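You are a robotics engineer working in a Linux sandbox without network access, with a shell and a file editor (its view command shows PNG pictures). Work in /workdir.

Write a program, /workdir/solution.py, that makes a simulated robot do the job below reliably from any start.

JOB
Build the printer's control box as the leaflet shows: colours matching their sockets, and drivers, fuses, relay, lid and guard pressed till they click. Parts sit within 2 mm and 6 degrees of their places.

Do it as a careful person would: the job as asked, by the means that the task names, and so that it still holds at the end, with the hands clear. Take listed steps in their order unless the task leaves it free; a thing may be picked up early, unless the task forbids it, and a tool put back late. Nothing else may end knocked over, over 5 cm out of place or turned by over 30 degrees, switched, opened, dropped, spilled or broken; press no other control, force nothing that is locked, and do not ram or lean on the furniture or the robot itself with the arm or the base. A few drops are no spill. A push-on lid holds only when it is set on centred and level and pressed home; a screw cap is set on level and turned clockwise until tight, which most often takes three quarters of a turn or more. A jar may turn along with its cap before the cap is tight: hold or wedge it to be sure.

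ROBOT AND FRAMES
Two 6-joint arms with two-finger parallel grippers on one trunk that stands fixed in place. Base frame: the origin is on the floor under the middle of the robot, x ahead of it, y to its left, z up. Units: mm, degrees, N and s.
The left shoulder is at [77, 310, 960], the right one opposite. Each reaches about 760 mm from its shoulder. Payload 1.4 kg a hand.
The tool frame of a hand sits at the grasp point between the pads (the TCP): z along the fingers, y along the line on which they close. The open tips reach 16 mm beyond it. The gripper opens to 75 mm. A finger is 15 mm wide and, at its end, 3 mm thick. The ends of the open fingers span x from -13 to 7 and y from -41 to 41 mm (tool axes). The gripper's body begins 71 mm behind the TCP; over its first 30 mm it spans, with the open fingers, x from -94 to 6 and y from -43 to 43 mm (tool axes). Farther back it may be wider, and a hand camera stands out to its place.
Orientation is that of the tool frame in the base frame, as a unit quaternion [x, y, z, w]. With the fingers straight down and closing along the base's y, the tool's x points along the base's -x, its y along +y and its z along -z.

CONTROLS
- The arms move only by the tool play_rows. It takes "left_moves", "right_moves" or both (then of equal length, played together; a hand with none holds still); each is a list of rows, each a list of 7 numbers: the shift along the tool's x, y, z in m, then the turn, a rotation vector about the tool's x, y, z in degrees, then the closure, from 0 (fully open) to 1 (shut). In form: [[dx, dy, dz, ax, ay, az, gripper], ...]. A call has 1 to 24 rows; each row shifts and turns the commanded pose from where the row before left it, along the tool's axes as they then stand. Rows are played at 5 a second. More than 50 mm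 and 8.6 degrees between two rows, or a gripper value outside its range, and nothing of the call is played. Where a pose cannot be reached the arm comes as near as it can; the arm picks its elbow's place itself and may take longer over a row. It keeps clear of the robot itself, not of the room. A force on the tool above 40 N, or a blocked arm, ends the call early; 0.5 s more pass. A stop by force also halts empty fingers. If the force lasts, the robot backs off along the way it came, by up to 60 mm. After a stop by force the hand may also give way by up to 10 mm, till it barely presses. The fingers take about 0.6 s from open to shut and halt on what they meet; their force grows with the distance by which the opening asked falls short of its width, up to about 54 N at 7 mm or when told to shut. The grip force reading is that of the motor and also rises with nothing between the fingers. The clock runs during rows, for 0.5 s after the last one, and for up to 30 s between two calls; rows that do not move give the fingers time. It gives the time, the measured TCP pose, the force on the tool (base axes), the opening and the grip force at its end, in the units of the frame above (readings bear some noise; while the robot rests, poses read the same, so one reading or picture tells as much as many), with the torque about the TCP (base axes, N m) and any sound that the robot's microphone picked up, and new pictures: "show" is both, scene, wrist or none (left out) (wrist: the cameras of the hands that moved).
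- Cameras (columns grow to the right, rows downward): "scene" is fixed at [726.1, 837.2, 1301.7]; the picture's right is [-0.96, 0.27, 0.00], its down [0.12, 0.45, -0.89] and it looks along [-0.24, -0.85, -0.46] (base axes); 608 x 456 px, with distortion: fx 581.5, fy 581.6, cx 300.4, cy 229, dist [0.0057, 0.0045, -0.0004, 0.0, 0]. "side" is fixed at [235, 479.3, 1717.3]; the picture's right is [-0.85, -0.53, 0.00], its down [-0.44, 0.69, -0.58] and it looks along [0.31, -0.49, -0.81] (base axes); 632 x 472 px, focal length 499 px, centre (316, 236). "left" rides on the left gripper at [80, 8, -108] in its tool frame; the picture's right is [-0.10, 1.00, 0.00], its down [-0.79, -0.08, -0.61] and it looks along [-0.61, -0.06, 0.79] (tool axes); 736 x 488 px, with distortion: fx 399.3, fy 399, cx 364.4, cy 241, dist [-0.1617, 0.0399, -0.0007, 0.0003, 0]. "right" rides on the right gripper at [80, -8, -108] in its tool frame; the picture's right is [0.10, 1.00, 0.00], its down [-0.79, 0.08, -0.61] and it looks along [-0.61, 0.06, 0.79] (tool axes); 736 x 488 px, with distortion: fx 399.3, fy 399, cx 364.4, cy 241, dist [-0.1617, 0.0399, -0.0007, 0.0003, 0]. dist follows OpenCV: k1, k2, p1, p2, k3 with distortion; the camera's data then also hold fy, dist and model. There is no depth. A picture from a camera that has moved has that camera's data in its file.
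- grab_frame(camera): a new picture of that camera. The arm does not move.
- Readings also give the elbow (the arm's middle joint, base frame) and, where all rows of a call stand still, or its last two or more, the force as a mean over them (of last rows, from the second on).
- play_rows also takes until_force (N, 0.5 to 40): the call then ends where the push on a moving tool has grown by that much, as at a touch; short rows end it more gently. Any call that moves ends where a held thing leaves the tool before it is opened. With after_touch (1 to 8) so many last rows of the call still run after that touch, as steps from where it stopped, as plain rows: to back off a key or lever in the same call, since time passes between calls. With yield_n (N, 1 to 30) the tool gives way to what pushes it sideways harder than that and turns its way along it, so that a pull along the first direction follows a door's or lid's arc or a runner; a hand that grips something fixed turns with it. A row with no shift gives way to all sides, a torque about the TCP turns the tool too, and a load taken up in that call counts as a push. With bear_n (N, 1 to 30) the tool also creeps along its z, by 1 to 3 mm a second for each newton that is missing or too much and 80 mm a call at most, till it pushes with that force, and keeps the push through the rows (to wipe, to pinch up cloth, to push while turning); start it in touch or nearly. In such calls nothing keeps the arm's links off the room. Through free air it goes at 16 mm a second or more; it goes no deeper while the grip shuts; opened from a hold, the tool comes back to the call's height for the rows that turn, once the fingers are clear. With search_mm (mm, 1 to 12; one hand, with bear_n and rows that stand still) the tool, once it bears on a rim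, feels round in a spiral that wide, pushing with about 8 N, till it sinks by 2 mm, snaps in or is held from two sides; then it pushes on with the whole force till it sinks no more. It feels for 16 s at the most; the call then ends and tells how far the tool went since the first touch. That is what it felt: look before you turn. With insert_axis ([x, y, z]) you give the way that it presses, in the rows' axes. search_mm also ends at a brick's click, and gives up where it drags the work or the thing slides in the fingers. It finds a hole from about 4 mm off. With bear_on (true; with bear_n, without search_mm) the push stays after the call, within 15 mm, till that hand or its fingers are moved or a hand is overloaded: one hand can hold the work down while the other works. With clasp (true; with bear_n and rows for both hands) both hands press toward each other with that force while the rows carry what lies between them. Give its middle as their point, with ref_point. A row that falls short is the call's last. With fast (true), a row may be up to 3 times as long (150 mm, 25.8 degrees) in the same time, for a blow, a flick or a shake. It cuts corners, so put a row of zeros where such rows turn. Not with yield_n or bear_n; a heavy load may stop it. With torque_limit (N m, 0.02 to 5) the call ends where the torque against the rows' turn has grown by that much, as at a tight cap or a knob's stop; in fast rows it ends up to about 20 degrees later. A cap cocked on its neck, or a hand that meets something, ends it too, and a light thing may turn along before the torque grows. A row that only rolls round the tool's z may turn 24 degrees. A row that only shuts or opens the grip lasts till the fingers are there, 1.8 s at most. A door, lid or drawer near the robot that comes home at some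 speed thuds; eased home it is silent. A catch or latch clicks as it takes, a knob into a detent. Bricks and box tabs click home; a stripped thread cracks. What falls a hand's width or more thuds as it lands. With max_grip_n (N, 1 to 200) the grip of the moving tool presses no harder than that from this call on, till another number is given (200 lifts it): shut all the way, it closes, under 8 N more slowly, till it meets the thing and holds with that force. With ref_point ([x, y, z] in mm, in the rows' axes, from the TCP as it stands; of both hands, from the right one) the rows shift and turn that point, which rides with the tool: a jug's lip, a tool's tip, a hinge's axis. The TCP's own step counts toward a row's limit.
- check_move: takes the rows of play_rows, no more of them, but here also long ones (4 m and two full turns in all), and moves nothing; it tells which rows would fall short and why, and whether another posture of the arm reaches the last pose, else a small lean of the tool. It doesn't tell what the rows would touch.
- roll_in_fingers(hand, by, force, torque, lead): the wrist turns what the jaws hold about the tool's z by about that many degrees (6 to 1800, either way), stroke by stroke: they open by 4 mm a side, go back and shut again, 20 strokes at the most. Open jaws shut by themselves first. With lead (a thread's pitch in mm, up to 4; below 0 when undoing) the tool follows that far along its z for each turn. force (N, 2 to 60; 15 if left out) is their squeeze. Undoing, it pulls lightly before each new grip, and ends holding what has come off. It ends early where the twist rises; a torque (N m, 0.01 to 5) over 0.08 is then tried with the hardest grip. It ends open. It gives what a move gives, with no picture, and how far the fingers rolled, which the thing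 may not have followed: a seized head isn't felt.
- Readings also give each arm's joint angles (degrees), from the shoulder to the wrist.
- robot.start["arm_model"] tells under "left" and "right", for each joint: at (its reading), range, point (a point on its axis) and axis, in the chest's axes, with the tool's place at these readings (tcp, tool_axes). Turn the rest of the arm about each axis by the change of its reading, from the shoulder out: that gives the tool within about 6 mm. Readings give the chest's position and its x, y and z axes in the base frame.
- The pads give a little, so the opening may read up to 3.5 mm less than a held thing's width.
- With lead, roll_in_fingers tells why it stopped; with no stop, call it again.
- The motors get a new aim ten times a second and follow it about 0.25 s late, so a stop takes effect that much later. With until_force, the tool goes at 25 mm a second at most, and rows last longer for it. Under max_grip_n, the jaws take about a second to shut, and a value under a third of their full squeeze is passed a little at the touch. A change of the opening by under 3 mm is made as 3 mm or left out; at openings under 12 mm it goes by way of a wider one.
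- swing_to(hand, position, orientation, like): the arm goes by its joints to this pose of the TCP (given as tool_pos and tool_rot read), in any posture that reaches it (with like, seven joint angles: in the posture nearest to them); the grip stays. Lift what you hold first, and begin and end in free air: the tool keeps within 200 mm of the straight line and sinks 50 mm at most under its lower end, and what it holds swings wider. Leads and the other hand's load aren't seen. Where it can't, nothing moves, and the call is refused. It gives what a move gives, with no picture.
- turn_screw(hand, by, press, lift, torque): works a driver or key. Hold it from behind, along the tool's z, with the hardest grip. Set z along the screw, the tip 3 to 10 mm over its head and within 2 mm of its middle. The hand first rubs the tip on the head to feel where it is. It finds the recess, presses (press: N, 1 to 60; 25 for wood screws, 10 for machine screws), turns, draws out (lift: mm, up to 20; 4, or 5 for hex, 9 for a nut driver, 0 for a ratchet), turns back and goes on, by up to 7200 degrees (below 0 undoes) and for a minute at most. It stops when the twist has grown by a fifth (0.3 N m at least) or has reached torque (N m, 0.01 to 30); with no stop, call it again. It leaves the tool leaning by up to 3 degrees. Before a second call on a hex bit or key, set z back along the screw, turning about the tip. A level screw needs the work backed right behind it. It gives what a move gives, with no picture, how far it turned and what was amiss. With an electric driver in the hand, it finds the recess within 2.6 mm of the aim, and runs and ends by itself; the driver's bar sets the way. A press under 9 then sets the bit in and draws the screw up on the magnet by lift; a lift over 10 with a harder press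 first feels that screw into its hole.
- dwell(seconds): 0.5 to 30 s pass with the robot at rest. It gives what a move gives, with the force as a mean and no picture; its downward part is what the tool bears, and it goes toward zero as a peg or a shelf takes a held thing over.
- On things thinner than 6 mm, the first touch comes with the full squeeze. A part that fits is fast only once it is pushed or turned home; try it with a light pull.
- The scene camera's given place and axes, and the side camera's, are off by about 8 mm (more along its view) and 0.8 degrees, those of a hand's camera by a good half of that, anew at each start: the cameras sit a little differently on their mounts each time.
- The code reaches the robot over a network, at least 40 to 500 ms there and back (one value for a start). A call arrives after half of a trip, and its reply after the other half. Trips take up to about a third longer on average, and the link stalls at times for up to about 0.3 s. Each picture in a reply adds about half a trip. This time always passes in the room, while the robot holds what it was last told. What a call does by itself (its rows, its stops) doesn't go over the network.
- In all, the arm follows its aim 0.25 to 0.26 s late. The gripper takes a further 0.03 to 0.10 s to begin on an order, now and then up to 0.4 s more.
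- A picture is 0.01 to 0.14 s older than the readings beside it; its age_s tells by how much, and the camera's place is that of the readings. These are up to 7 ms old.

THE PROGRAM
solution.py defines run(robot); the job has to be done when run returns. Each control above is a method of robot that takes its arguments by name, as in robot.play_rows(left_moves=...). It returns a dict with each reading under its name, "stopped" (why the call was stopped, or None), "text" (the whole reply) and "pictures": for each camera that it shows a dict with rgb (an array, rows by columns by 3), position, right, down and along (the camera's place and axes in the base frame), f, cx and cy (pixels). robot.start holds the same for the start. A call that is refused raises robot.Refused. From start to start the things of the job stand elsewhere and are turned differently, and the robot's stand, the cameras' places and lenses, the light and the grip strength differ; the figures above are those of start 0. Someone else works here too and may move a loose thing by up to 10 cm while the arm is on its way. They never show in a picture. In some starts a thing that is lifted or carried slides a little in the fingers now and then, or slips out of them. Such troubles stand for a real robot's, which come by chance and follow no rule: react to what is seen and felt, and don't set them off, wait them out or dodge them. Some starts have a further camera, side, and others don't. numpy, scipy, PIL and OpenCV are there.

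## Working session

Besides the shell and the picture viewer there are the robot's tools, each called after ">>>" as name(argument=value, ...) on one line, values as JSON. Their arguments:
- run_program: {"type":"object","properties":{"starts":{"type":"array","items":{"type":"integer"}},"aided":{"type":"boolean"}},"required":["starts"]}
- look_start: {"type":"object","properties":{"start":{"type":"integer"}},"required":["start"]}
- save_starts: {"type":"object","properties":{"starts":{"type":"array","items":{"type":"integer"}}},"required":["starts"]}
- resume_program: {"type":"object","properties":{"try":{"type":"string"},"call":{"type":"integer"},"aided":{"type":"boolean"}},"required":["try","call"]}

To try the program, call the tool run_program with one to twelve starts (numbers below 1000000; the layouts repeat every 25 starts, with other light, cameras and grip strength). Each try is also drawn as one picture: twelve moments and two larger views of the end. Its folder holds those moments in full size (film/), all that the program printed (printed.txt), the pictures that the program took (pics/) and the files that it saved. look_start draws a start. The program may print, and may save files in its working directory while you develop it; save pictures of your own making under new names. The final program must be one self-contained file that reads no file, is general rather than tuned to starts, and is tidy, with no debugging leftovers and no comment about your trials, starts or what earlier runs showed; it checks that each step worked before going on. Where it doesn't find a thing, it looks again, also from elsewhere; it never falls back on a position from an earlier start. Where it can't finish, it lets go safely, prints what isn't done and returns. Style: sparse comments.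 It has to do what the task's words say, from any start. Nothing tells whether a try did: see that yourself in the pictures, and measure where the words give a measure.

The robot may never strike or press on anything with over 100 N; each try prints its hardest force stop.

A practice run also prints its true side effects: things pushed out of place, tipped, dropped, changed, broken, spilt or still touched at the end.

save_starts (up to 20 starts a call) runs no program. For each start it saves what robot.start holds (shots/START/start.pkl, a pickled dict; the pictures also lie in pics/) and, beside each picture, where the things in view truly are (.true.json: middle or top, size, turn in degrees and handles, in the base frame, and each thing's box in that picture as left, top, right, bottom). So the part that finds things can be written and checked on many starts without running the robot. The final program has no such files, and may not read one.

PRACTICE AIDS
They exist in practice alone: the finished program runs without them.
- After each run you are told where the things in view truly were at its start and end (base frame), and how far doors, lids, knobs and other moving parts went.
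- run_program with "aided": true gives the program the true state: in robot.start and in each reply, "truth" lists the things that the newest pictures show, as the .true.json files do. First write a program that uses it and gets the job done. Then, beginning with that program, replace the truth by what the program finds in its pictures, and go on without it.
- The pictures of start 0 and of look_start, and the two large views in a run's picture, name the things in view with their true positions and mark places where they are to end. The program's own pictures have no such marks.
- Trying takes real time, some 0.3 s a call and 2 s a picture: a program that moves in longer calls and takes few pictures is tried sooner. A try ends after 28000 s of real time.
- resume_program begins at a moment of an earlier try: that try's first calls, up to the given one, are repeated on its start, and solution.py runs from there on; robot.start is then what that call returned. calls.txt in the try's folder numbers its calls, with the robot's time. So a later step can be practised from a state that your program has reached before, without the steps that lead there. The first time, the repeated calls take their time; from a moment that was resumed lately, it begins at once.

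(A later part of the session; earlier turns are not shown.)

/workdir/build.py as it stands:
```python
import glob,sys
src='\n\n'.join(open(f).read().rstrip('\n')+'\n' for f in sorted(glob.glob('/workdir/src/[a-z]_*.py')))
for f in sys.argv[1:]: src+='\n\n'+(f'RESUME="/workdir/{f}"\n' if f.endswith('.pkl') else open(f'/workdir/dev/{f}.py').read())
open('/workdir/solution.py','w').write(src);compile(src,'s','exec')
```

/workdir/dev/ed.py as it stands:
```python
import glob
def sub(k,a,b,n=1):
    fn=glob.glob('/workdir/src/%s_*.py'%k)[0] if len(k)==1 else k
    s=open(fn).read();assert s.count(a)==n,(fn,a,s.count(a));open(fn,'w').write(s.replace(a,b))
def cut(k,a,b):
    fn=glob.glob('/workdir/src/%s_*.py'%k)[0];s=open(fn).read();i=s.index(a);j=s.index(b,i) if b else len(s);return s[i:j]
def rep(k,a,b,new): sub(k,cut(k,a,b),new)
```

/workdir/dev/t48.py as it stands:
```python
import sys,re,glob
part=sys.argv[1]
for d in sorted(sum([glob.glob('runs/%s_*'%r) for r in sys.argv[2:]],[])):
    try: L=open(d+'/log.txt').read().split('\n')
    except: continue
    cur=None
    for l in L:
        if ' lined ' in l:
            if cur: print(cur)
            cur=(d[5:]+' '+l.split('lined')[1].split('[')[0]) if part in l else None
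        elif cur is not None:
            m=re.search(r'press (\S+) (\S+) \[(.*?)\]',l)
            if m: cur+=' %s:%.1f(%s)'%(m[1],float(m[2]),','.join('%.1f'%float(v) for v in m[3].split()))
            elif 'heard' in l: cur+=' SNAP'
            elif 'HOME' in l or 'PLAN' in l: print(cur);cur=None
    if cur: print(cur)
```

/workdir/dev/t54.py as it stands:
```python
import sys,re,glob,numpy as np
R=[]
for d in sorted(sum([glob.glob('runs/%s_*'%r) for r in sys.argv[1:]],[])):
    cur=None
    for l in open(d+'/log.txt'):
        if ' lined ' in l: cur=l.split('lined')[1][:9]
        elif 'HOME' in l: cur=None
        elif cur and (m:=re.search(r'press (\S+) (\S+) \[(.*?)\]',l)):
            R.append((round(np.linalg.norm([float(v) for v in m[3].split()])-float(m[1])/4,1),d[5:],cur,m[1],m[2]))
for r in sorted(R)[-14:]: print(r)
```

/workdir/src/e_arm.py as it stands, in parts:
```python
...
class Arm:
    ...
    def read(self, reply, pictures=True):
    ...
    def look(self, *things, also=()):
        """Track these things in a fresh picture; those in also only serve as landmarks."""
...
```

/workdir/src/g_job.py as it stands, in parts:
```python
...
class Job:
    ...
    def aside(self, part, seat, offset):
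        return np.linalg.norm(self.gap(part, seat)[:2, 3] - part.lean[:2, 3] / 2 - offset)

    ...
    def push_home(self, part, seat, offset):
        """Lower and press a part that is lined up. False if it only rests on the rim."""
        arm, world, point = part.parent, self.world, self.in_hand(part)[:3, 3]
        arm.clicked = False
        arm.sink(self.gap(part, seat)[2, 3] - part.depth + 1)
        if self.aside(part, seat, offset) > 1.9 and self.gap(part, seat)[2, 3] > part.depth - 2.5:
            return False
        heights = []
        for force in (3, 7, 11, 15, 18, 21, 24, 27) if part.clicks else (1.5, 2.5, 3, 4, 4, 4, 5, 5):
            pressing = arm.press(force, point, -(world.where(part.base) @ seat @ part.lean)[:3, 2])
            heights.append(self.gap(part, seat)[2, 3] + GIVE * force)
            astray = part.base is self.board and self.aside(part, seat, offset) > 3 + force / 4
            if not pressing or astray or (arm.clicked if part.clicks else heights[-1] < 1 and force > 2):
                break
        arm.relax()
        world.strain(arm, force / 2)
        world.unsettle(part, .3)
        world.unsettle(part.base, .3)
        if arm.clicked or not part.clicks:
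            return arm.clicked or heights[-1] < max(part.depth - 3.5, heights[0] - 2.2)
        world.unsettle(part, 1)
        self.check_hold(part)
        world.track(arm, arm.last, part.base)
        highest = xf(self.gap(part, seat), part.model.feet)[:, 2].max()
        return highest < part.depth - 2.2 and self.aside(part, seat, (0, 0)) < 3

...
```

```bash
cd /workdir; sed -i 's/-float(m\[1\])\/4,1)/*(float(m[1])<8),1)/' dev/t54.py; python dev/t54.py 028 029 030 035 | tail -9; python - <<'E'
exec(open('/workdir/dev/ed.py').read())
sub('g',"astray = part.base is self.board and self.aside(part, seat, offset) > 3 + force / 4","astray = force < 8 and self.aside(part, seat, offset) > 5")
E
python build.py show hooks drop
```

```text
(np.float64(2.6), '028_start11', ' fan (0, ', '2.5', '-1.23')
(np.float64(2.6), '028_start16', ' driver 4', '7', '1.79')
(np.float64(2.6), '035_start7', ' board (n', '2.5', '-1.19')
(np.float64(2.9), '028_start13', ' driver 4', '7', '3.63')
(np.float64(3.2), '029_start22', ' lid (0, ', '7', '-0.93')
(np.float64(3.4), '029_start22', ' lid (0, ', '3', '1.04')
(np.float64(3.6), '029_start22', ' lid (0, ', '7', '0.27')
(np.float64(4.2), '035_start5', ' red fuse', '3', '0.51')
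(np.float64(6.7), '035_start5', ' red fuse', '7', '-2.96')
```

>>> run_program(starts=[5,6,7,8])

```text
start 5: the program ran to its end; ended at 1228 s after 518 calls; force stops 0; side effects: none; picture: runs/036_start5/film.png
truly, at the start (base frame, mm): controller case middle [404.0, 60.0, 761.0], turned 55.0 degrees; main board middle [422.0, 254.0, 765.0], turned -85.0 degrees; case fan middle [386.0, -328.0, 759.0], turned -93.0 degrees; stepper driver middle [375.0, 390.0, 765.0], turned -85.0 degrees; stepper driver middle [378.0, 349.0, 765.0], turned -85.0 degrees; stepper driver middle [439.0, 396.0, 765.0], turned -85.0 degrees; stepper driver middle [443.0, 355.0, 765.0], turned -85.0 degrees; blade fuse middle [370.0, 438.0, 764.0], turned -85.0 degrees; blade fuse middle [435.0, 444.0, 764.0], turned -85.0 degrees; relay middle [457.0, -401.0, 758.0], turned -171.0 degrees; case lid middle [377.0, -192.0, 781.0], turned -60.0 degrees; fan guard middle [450.0, -328.0, 758.0], turned -68.0 degrees; board tray middle [410.0, 331.0, 755.0], turned -85.0 degrees; lid tray middle [405.0, -209.0, 754.0], turned -89.0 degrees; brass insert middle [580.0, 390.0, 772.0], slid to 0.0 (shut 0.0, open 3.0); sensor block middle [580.0, 390.0, 761.0], turned -82.0 degrees
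truly, at the end (base frame, mm): controller case middle [356.0, 40.0, 761.0], turned -99.0 degrees; main board middle [357.0, 39.0, 772.0], turned -99.0 degrees; case fan middle [356.0, 39.0, 811.0], turned -99.0 degrees; stepper driver middle [376.0, 24.0, 776.0], turned -99.0 degrees; stepper driver middle [372.0, 1.0, 776.0], turned -99.0 degrees; stepper driver middle [383.0, 72.0, 776.0], turned -99.0 degrees; stepper driver middle [379.0, 48.0, 776.0], turned -99.0 degrees; blade fuse middle [343.0, 80.0, 774.0], turned 82.0 degrees; blade fuse middle [323.0, 54.0, 767.0], turned 171.0 degrees; relay middle [332.0, 11.0, 776.0], turned 81.0 degrees; case lid middle [356.0, 40.0, 795.0], turned -99.0 degrees; fan guard middle [356.0, 40.0, 821.0], turned -9.0 degrees; board tray middle [408.0, 330.0, 755.0], turned -84.0 degrees; red lead middle [433.0, -470.0, 752.0]; green lead middle [433.0, -538.0, 752.0]; lid tray middle [405.0, -209.0, 754.0], turned -89.0 degrees
truly, parts that move: brass insert slides from 0 (shut) to 3 (open) mm: 0 at the start, 0 to 0 on the way, 0 at the end; test fan turns from 0 (shut) to 360 (open) degrees: 0 at the start, 0 to 0 on the way, 0 at the end
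Again with the driver 2: test drop.
Again with the red fuse: test drop.
Again with the yellow fuse: test drop.
Again with the yellow fuse: the yellow fuse is not where it was.
GAVE UP yellow fuse the yellow fuse does not go home
The control box is built.
t 1228.3

start 6: the program ran to its end; ended at 1472 s after 605 calls; force stops 0; side effects: none; picture: runs/036_start6/film.png
truly, at the start (base frame, mm): controller case middle [411.0, -39.0, 761.0], turned -89.0 degrees; main board middle [387.0, 133.0, 765.0], turned -88.0 degrees; case fan middle [334.0, -430.0, 759.0], turned 150.0 degrees; stepper driver middle [347.0, 271.0, 765.0], turned -88.0 degrees; stepper driver middle [348.0, 229.0, 765.0], turned -88.0 degrees; stepper driver middle [412.0, 274.0, 765.0], turned -88.0 degrees; stepper driver middle [413.0, 232.0, 765.0], turned -88.0 degrees; blade fuse middle [345.0, 319.0, 764.0], turned -88.0 degrees; blade fuse middle [410.0, 321.0, 764.0], turned -88.0 degrees; relay middle [483.0, -507.0, 758.0], turned 98.0 degrees; case lid middle [384.0, -217.0, 781.0], turned 33.0 degrees; fan guard middle [361.0, -335.0, 758.0], turned -51.0 degrees; board tray middle [379.0, 210.0, 755.0], turned -88.0 degrees; lid tray middle [370.0, -301.0, 754.0], turned -86.0 degrees; brass insert middle [530.0, 290.0, 772.0], slid to 0.0 (shut 0.0, open 3.0); sensor block middle [530.0, 290.0, 761.0], turned -82.0 degrees
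truly, at the end (base frame, mm): controller case middle [317.0, -30.0, 761.0], turned -87.0 degrees; main board middle [317.0, -30.0, 772.0], turned -87.0 degrees; case fan middle [317.0, -30.0, 811.0], turned -177.0 degrees; stepper driver middle [340.0, -65.0, 776.0], turned -88.0 degrees; stepper driver middle [339.0, -41.0, 776.0], turned -87.0 degrees; stepper driver middle [337.0, -17.0, 776.0], turned -87.0 degrees; stepper driver middle [337.0, 7.0, 776.0], turned -88.0 degrees; blade fuse middle [295.0, 7.0, 776.0], turned -87.0 degrees; blade fuse middle [435.0, 175.0, 757.0], turned 94.0 degrees; relay middle [299.0, -63.0, 776.0], turned 93.0 degrees; case lid middle [317.0, -30.0, 795.0], turned 93.0 degrees; fan guard middle [317.0, -30.0, 821.0], turned 3.0 degrees; lid tray middle [371.0, -300.0, 754.0], turned -86.0 degrees; red lead middle [383.0, -570.0, 752.0]; board tray middle [379.0, 208.0, 755.0], turned -88.0 degrees; red plug middle [474.0, -553.0, 755.0], turned 1.0 degrees
truly, parts that move: brass insert slides from 0 (shut) to 3 (open) mm: 0 at the start, 0 to 0 on the way, 0 at the end; test fan turns from 0 (shut) to 360 (open) degrees: 0 at the start, 0 to 0 on the way, 0 at the end; cell charger test button slides from 0 (shut) to 3 (open) mm: -0 at the start, -0 to -0 on the way, -0 at the end
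Again with the driver 2: test drop.
Again with the red fuse: test drop.
Again with the yellow fuse: test drop.
Again with the yellow fuse: the yellow fuse is not where it was.
Again with the yellow fuse: the yellow fuse is not where it was.
Again with the yellow fuse: the yellow fuse is not where it was.
Again with the yellow fuse: the yellow fuse is not where it was.
Again with the yellow fuse: the yellow fuse is not where it was.
Again with the yellow fuse: the yellow fuse is not where it was.
Again with the yellow fuse: the yellow fuse is not where it was.
GAVE UP yellow fuse too many mishaps with the yellow fuse
The control box is built.
t 1471.9

start 7: the program ran to its end; ended at 1564 s after 612 calls; force stops 0; side effects: none; picture: runs/036_start7/film.png
truly, at the start (base frame, mm): controller case middle [540.0, -40.0, 761.0], turned -167.0 degrees; main board middle [520.0, 143.0, 765.0], turned -97.0 degrees; case fan middle [481.0, -388.0, 759.0], turned 156.0 degrees; stepper driver middle [501.0, 286.0, 765.0], turned -97.0 degrees; stepper driver middle [497.0, 244.0, 765.0], turned -97.0 degrees; stepper driver middle [566.0, 279.0, 765.0], turned -97.0 degrees; stepper driver middle [561.0, 237.0, 765.0], turned -97.0 degrees; blade fuse middle [507.0, 334.0, 764.0], turned -97.0 degrees; blade fuse middle [571.0, 326.0, 764.0], turned -97.0 degrees; relay middle [470.0, -458.0, 762.0], turned 143.0 degrees; case lid middle [528.0, -242.0, 781.0], turned -93.0 degrees; fan guard middle [560.0, -405.0, 758.0], turned 143.0 degrees; lid tray middle [519.0, -320.0, 754.0], turned -93.0 degrees; board tray middle [524.0, 221.0, 755.0], turned -97.0 degrees; battery cell middle [660.0, 440.0, 759.0], turned 0.0 degrees
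truly, at the end (base frame, mm): controller case middle [460.0, -14.0, 761.0], turned -91.0 degrees; main board middle [460.0, -14.0, 772.0], turned -90.0 degrees; case fan middle [460.0, -14.0, 811.0], turned 90.0 degrees; stepper driver middle [481.0, 22.0, 776.0], turned -91.0 degrees; stepper driver middle [481.0, -2.0, 776.0], turned -91.0 degrees; stepper driver middle [481.0, -50.0, 776.0], turned -91.0 degrees; stepper driver middle [481.0, -26.0, 776.0], turned -91.0 degrees; blade fuse middle [461.0, 14.0, 766.0], turned 90.0 degrees; blade fuse middle [472.0, 239.0, 757.0], turned -120.0 degrees; relay middle [440.0, -46.0, 776.0], turned -91.0 degrees; case lid middle [460.0, -14.0, 795.0], turned -91.0 degrees; fan guard middle [460.0, -14.0, 821.0], turned 180.0 degrees; lid tray middle [519.0, -320.0, 754.0], turned -93.0 degrees; board tray middle [524.0, 221.0, 755.0], turned -97.0 degrees; red lead middle [533.0, -570.0, 752.0]; green lead middle [533.0, -638.0, 752.0]
truly, parts that move: brass insert slides from 0 (shut) to 3 (open) mm: 0 at the start, 0 to 0 on the way, 0 at the end
Again with the driver 2: test drop.
Again with the driver 2: the driver 2 is not where it was.
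Again with the red fuse: test drop.
GAVE UP red fuse the red fuse does not go home
Again with the yellow fuse: test drop.
Again with the yellow fuse: the yellow fuse is not where it was.
GAVE UP yellow fuse there is no way to bring the yellow fuse to its place
The control box is built.
t 1563.6

start 8: the program ran to its end; ended at 2123 s after 815 calls; force stops 0; side effects: none; picture: runs/036_start8/film.png
truly, at the start (base frame, mm): controller case middle [598.0, -17.0, 761.0], turned -77.0 degrees; main board middle [522.0, 191.0, 765.0], turned -94.0 degrees; case fan middle [484.0, -334.0, 759.0], turned -87.0 degrees; stepper driver middle [497.0, 333.0, 765.0], turned -94.0 degrees; stepper driver middle [494.0, 291.0, 765.0], turned -94.0 degrees; stepper driver middle [562.0, 328.0, 765.0], turned -94.0 degrees; stepper driver middle [559.0, 287.0, 765.0], turned -94.0 degrees; blade fuse middle [500.0, 380.0, 764.0], turned -94.0 degrees; blade fuse middle [565.0, 376.0, 764.0], turned -94.0 degrees; relay middle [600.0, -385.0, 762.0], turned 130.0 degrees; case lid middle [543.0, -237.0, 781.0], turned 13.0 degrees; fan guard middle [494.0, -418.0, 758.0], turned -56.0 degrees; lid tray middle [521.0, -294.0, 754.0], turned -87.0 degrees; board tray middle [523.0, 269.0, 755.0], turned -94.0 degrees
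truly, at the end (base frame, mm): controller case middle [463.0, 19.0, 761.0], turned -90.0 degrees; main board middle [463.0, 19.0, 772.0], turned -90.0 degrees; case fan middle [463.0, 19.0, 811.0], turned -90.0 degrees; stepper driver middle [485.0, 55.0, 776.0], turned -90.0 degrees; stepper driver middle [484.0, 7.0, 776.0], turned -90.0 degrees; stepper driver middle [484.0, -17.0, 776.0], turned -90.0 degrees; stepper driver middle [484.0, 31.0, 776.0], turned -90.0 degrees; blade fuse middle [484.0, 247.0, 757.0], turned 105.0 degrees; blade fuse middle [462.0, 204.0, 757.0], turned 60.0 degrees; relay middle [444.0, -13.0, 776.0], turned 90.0 degrees; case lid middle [463.0, 19.0, 795.0], turned 90.0 degrees; fan guard middle [463.0, 19.0, 821.0], turned -90.0 degrees; lid tray middle [521.0, -294.0, 754.0], turned -87.0 degrees; board tray middle [522.0, 269.0, 755.0], turned -94.0 degrees; red lead middle [533.0, -520.0, 752.0]; green lead middle [533.0, -588.0, 752.0]
truly, parts that move: brass insert slides from 0 (shut) to 3 (open) mm: 0 at the start, 0 to 0 on the way, 0 at the end
Again with the driver 2: the driver 2 is not where it was.
Again with the driver 2: test drop.
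Again with the red fuse: test drop.
GAVE UP red fuse the red fuse does not go in
Again with the yellow fuse: test drop.
GAVE UP yellow fuse there is no way to bring the yellow fuse to its place
The control box is built.
t 2122.6
```

```bash
cd /workdir; cat > dev/fl.sh <<'E'
# fl.sh RUN FROM N : condensed log
awk -v p="$2" '$0~p{f=1} f' runs/$1/log.txt | grep -v "PLAN.*None 2 \|creep\|look... . $\|+ board NO\|+ case\|SEARCHED\|took.*\[-*0\. .*0\.\]" | cut -c8-${4:-150} | head -$3; echo ......
E
for s in 5 6 7 8; do python dev/t48.py fuse 036 | grep start$s | cut -c1-210; done; bash dev/fl.sh 036_start6 "DROPPED yellow" 34;  bash dev/fl.sh 036_start7 "DROPPED yellow" 60 | grep -v look; bash dev/fl.sh 036_start8 "DROPPED yellow" 50 | grep -v look
```

```text
036_start5  red fuse  3:5.5(0.1,-0.8) 7:3.5(1.4,-0.5) 11:1.7(1.6,0.4) SNAP 15:-2.0(2.1,1.0)
036_start5  yellow fuse  3:5.2(-0.1,0.2) 7:4.2(0.5,0.3) 11:3.1(0.5,0.9) 15:2.3(0.9,1.3) 18:1.8(1.3,1.8) 21:0.4(2.1,4.4) 24:-1.5(2.2,6.0) 27:-3.6(2.7,7.3)
036_start6  red fuse  3:6.5(1.2,-0.3) 7:4.5(2.6,-1.0) 11:3.5(3.8,-1.6) 15:-1.6(6.1,-0.6) SNAP 18:-3.5(7.4,-0.0)
036_start6  yellow fuse 
036_start6  yellow fuse 
036_start7  red fuse  3:5.3(0.2,0.3) 7:4.7(0.5,0.4) 11:4.0(1.0,1.0) 15:3.4(0.9,1.4) 18:-3.8(3.0,3.5) 21:-6.0(3.9,5.7) 24:-10.7(5.2,8.2) 27:-11.3(5.5,8.5)
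036_start8  red fuse  3:-2.6(3.4,4.8)
036_start8  red fuse  3:-2.0(2.5,5.0)
036_start8  red fuse  3:-2.5(4.6,5.8)
036_start8  red fuse  3:-2.6(2.5,5.2)
036_start8  red fuse  3:-2.6(5.8,5.6)
036_start8  red fuse  3:-2.6(4.1,8.0)
036_start8  red fuse  3:-1.9(6.5,6.3)
036_start8  red fuse  3:-2.2(2.2,5.2)
036_start8  red fuse  3:-2.3(4.7,6.9)
DROPPED yellow fuse [388. 120. 824.] 0.0
TROUBLE test drop
  ident yellow fuse [413. 192. 764.] lead 7 0.74 c0.93 n68 s1 yaw -97 up [1.  0.  0.1] cpu 2.1
  ident yellow fuse [416. 188. 756.] lead 9 0.76 c0.94 n68 s1 yaw -97 up [1.  0.  0.1] cpu 2.1
PLAN yellow fuse left w 19.0 tilt -28 57 [ -5.  44. 106.  40.  61.  84.] [ 35.  28. 140. -28.  47. -31.] to [299. -15. 764.] yaw 90 up 1.00 cpu
  look132 l yellow fuse 0.85,s0 n85
  look133 l yellow fuse 0.89,s3 n93
  look134 l yellow fuse 0.88,s1 n93
  look135 l yellow fuse 0.68,s1 n74
 took yellow fuse 17.8 [ 0.05 -0.24 -1.05  0.04  0.23  0.03]
  look136 l yellow fuse 0.60,s1 n74
  look137 l yellow fuse NO 0.37,s0/0.42,s1/0.45,s0 n55
TROUBLE the yellow fuse is not where it was
  look138 l yellow fuse 0.73,s1 n74
PLAN yellow fuse left w 19.0 tilt 57 57 [ 35.  15. 139. -12.  47. -31.] [ 35.  28. 140. -27.  47. -31.] to [299. -15. 763.] yaw 90 up 1.00 cpu 
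  look139 l yellow fuse 0.56,s0/0.57,s0 n74
  look140 l yellow fuse NO 0.38,s0/0.38,s0/0.38,s0 n55
TROUBLE the yellow fuse is not where it was
  look141 l yellow fuse 0.75,s0 n74
PLAN yellow fuse left w 19.0 tilt 57 57 [ 35.  15. 139. -13.  47. -31.] [ 35.  28. 140. -26.  47. -31.] to [299. -15. 763.] yaw 90 up 1.00 cpu 
  look142 l yellow fuse 0.69,s0 n74
      + board 0.49,s1/0.50,s1 n123
  look143 l yellow fuse NO 0.22,s0/0.25,s0/0.24,s0 n48
TROUBLE the yellow fuse is not where it was
  look144 l yellow fuse 0.71,s0 n74
PLAN yellow fuse left w 19.0 tilt 56 56 [ 35.  14. 140. -11.  47. -31.] [ 35.  28. 140. -26.  47. -31.] to [299. -15. 763.] yaw 90 up 1.00 cpu 
 took yellow fuse 17.8 [ 0.  0. -0.  0.  0.  0.]
  look145 l yellow fuse 0.60,s0 n74
      + board 0.46,s1/0.49,s0/0.51,s0 n118
  look146 l yellow fuse NO 0.33,s0/0.34,s0/0.34,s0 n55
TROUBLE the yellow fuse is not where it was
  look147 l yellow fuse 0.74,s0 n74
PLAN yellow fuse left w 19.0 tilt 56 56 [ 35.  15. 139. -11.  48. -31.] [ 35.  27. 140. -25.  47. -31.] to [299. -16. 763.] yaw 90 up 1.00 cpu 
  look148 l yellow fuse 0.55,s0/0.56,s0 n74
......
DROPPED yellow fuse [552. 217. 821.] 0.0
TROUBLE test drop
  ident yellow fuse [510. 321. 764.] lead 12 0.83 c0.91 n60 s0 yaw -104 up [ 1.  -0.   0.1] cpu 2.0
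  ident yellow fuse [512. 318. 758.] lead 13 0.82 c0.92 n58 s0 yaw -105 up [ 1.  -0.   0.1] cpu 2.2
PLAN yellow fuse left w 19.0 tilt 6 -0 [-7. 52. 75. 50. 93. 68.] [ 1. 48. 85. 46. 87. 61.] to [467. 230. 757.] yaw -120 up 0.00 cpu 0.1
TROUBLE the yellow fuse is not where it was
PLAN yellow fuse left w 19.0 tilt 5 1 [-7. 48. 69. 61. 92. 66.] [ 2. 47. 86. 46. 88. 61.] to [467. 230. 757.] yaw -120 up 0.00 cpu 0.0
   >> ["stopped in row 12 (left hand): the force on the tool changed by as much as was asked; the commanded pose now lies on the row's line, as
  ident yellow fuse [474. 244. 764.] lead 34 0.77 c0.92 n97 s0 yaw 60 up [1.  0.  0.1] cpu 1.8
PLAN yellow fuse left w 19.0 tilt -6 -0 [-0. 52. 79. 52. 83. 59.] [ -0.  42.  96.  41.  87. 104.] to [471. 268. 757.] yaw 105 up 0.00 cpu 0.1
 took yellow fuse 18.1 [-0.03 -0.22  0.53 -0.08  0.38 -0.05]
  sink [263.03 -29.19  -6.  ] [-3.08 -0.02  3.66]
 set yellow fuse [-1.68  2.74 -3.57 -0.31  5.44  0.15]
PLAN yellow fuse left w 19.0 tilt 5 -0 [  9.  44.  91.  42.  82. -67.] [ 2. 48. 85. 46. 87. 61.] to [467. 230. 757.] yaw -120 up 0.00 cpu 0.1
 took yellow fuse 18.1 [ 0.2   0.22  0.01  0.11 -0.89 -0.05]
  sink [223.22 -23.55  -6.79] [-0.43  0.05  1.19]
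 set yellow fuse [-1.8  -3.45 -2.56 -0.51  4.38 -0.15]
PLAN yellow fuse left w 19.0 tilt 4 -0 [ 3. 45. 90. 42. 91. 62.] [ 1. 48. 85. 46. 87. 61.] to [467. 230. 757.] yaw -120 up 0.00 cpu 0.1
 took yellow fuse 18.1 [ 0.09  0.01  0.12 -0.03 -0.14  0.11]
  sink [222.28 -24.12  -7.22] [-1.57  0.06  2.95]
 set yellow fuse [-1.78 -2.38 -3.26  0.54  4.65  0.13]
PLAN yellow fuse left w 19.0 tilt 5 -0 [ 3. 45. 90. 43. 92. 63.] [ 1. 48. 85. 46. 87. 61.] to [467. 230. 757.] yaw -120 up 0.00 cpu 0.1
 took yellow fuse 18.1 [ 0.16 -0.05 -0.43 -0.09 -0.82  0.11]
  sink [222.94 -24.18  -7.4 ] [-0.86 -0.36  2.47]
 set yellow fuse [-1.8  -2.38 -2.74  0.17  4.37  0.11]
PLAN yellow fuse left w 19.0 tilt 4 -0 [ 3. 45. 89. 43. 91. 63.] [ 1. 48. 85. 46. 87. 61.] to [467. 230. 757.] yaw -120 up 0.00 cpu 0.1
......
DROPPED yellow fuse [532. 255. 806.] 0.0
TROUBLE test drop
  ident yellow fuse [530. 341. 764.] lead 22 0.71 c0.55 n67 s1 yaw -23 up [1.  0.  0.1] cpu 1.8
PLAN yellow fuse left w 19.0 tilt 4 9 [ -3.  62.  56.  54.  89. -25.] [  15.   41.   96.   42.   81. -105.] to [448. 201. 758.] yaw -120 up 0.0
 took yellow fuse 18.0 [-0.01  0.19 -0.75 -0.08  0.5  -0.1 ]
  sink [157.2  -10.44  -6.32] [-1.68  0.56  2.7 ]
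 set yellow fuse [-2.1  -2.8  -0.68 -0.11  5.38  0.76]
PLAN yellow fuse left w 19.0 tilt 1 6 [  19.   40.   99.   38.   89. -101.] [  16.   40.   97.   40.   84. -103.] to [448. 201. 758.] yaw -120 
 took yellow fuse 18.0 [ 0.96 -0.01 -1.67 -0.   -0.07 -0.01]
  sink [155.68  -8.96  -7.  ] [-1.85  0.79  2.85]
 set yellow fuse [-2.12 -4.34 -2.67 -0.43  5.4   0.6 ]
PLAN yellow fuse left w 19.0 tilt 1 6 [  19.   39.  100.   38.   89. -101.] [  16.   40.   97.   40.   84. -103.] to [448. 201. 758.] yaw -120 
 took yellow fuse 18.0 [-0.22 -0.19  0.11 -0.05  0.94 -0.07]
  sink [155.64 -10.93  -7.18] [-1.94  0.1   2.5 ]
 set yellow fuse [-2.12 -3.32 -1.5  -0.72  5.46  0.7 ]
PLAN yellow fuse left w 19.0 tilt 1 6 [  19.   40.  100.   38.   90. -101.] [  16.   40.   97.   40.   84. -103.] to [448. 201. 758.] yaw -120 
 took yellow fuse 18.0 [-0.41 -0.03 -0.79 -0.02  0.14 -0.02]
  sink [156.41 -11.54  -7.62] [-0.82 -0.01  3.18]
 set yellow fuse [-2.12 -3.81 -0.87 -0.71  5.31  0.58]
PLAN yellow fuse left w 19.0 tilt 1 6 [  19.   40.  100.   38.   89. -101.] [  16.   40.   97.   40.   84. -103.] to [448. 201. 758.] yaw -120 
 took yellow fuse 18.0 [-0.42  0.03  0.13 -0.09  0.64 -0.07]
......
```

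```bash
cd /workdir && cat build.py && wc -l src/*.py && python build.py show hooks && wc -l solution.py
```

```text
import glob,sys
src='\n\n'.join(open(f).read().rstrip('\n')+'\n' for f in sorted(glob.glob('/workdir/src/[a-z]_*.py')))
for f in sys.argv[1:]: src+='\n\n'+(f'RESUME="/workdir/{f}"\n' if f.endswith('.pkl') else open(f'/workdir/dev/{f}.py').read())
open('/workdir/solution.py','w').write(src);compile(src,'s','exec')
  175 src/a_geom.py
  279 src/b_vision.py
  117 src/c_parts.py
  277 src/d_world.py
  209 src/e_arm.py
  188 src/f_find.py
  631 src/g_job.py
 1876 total
2059 solution.py
```

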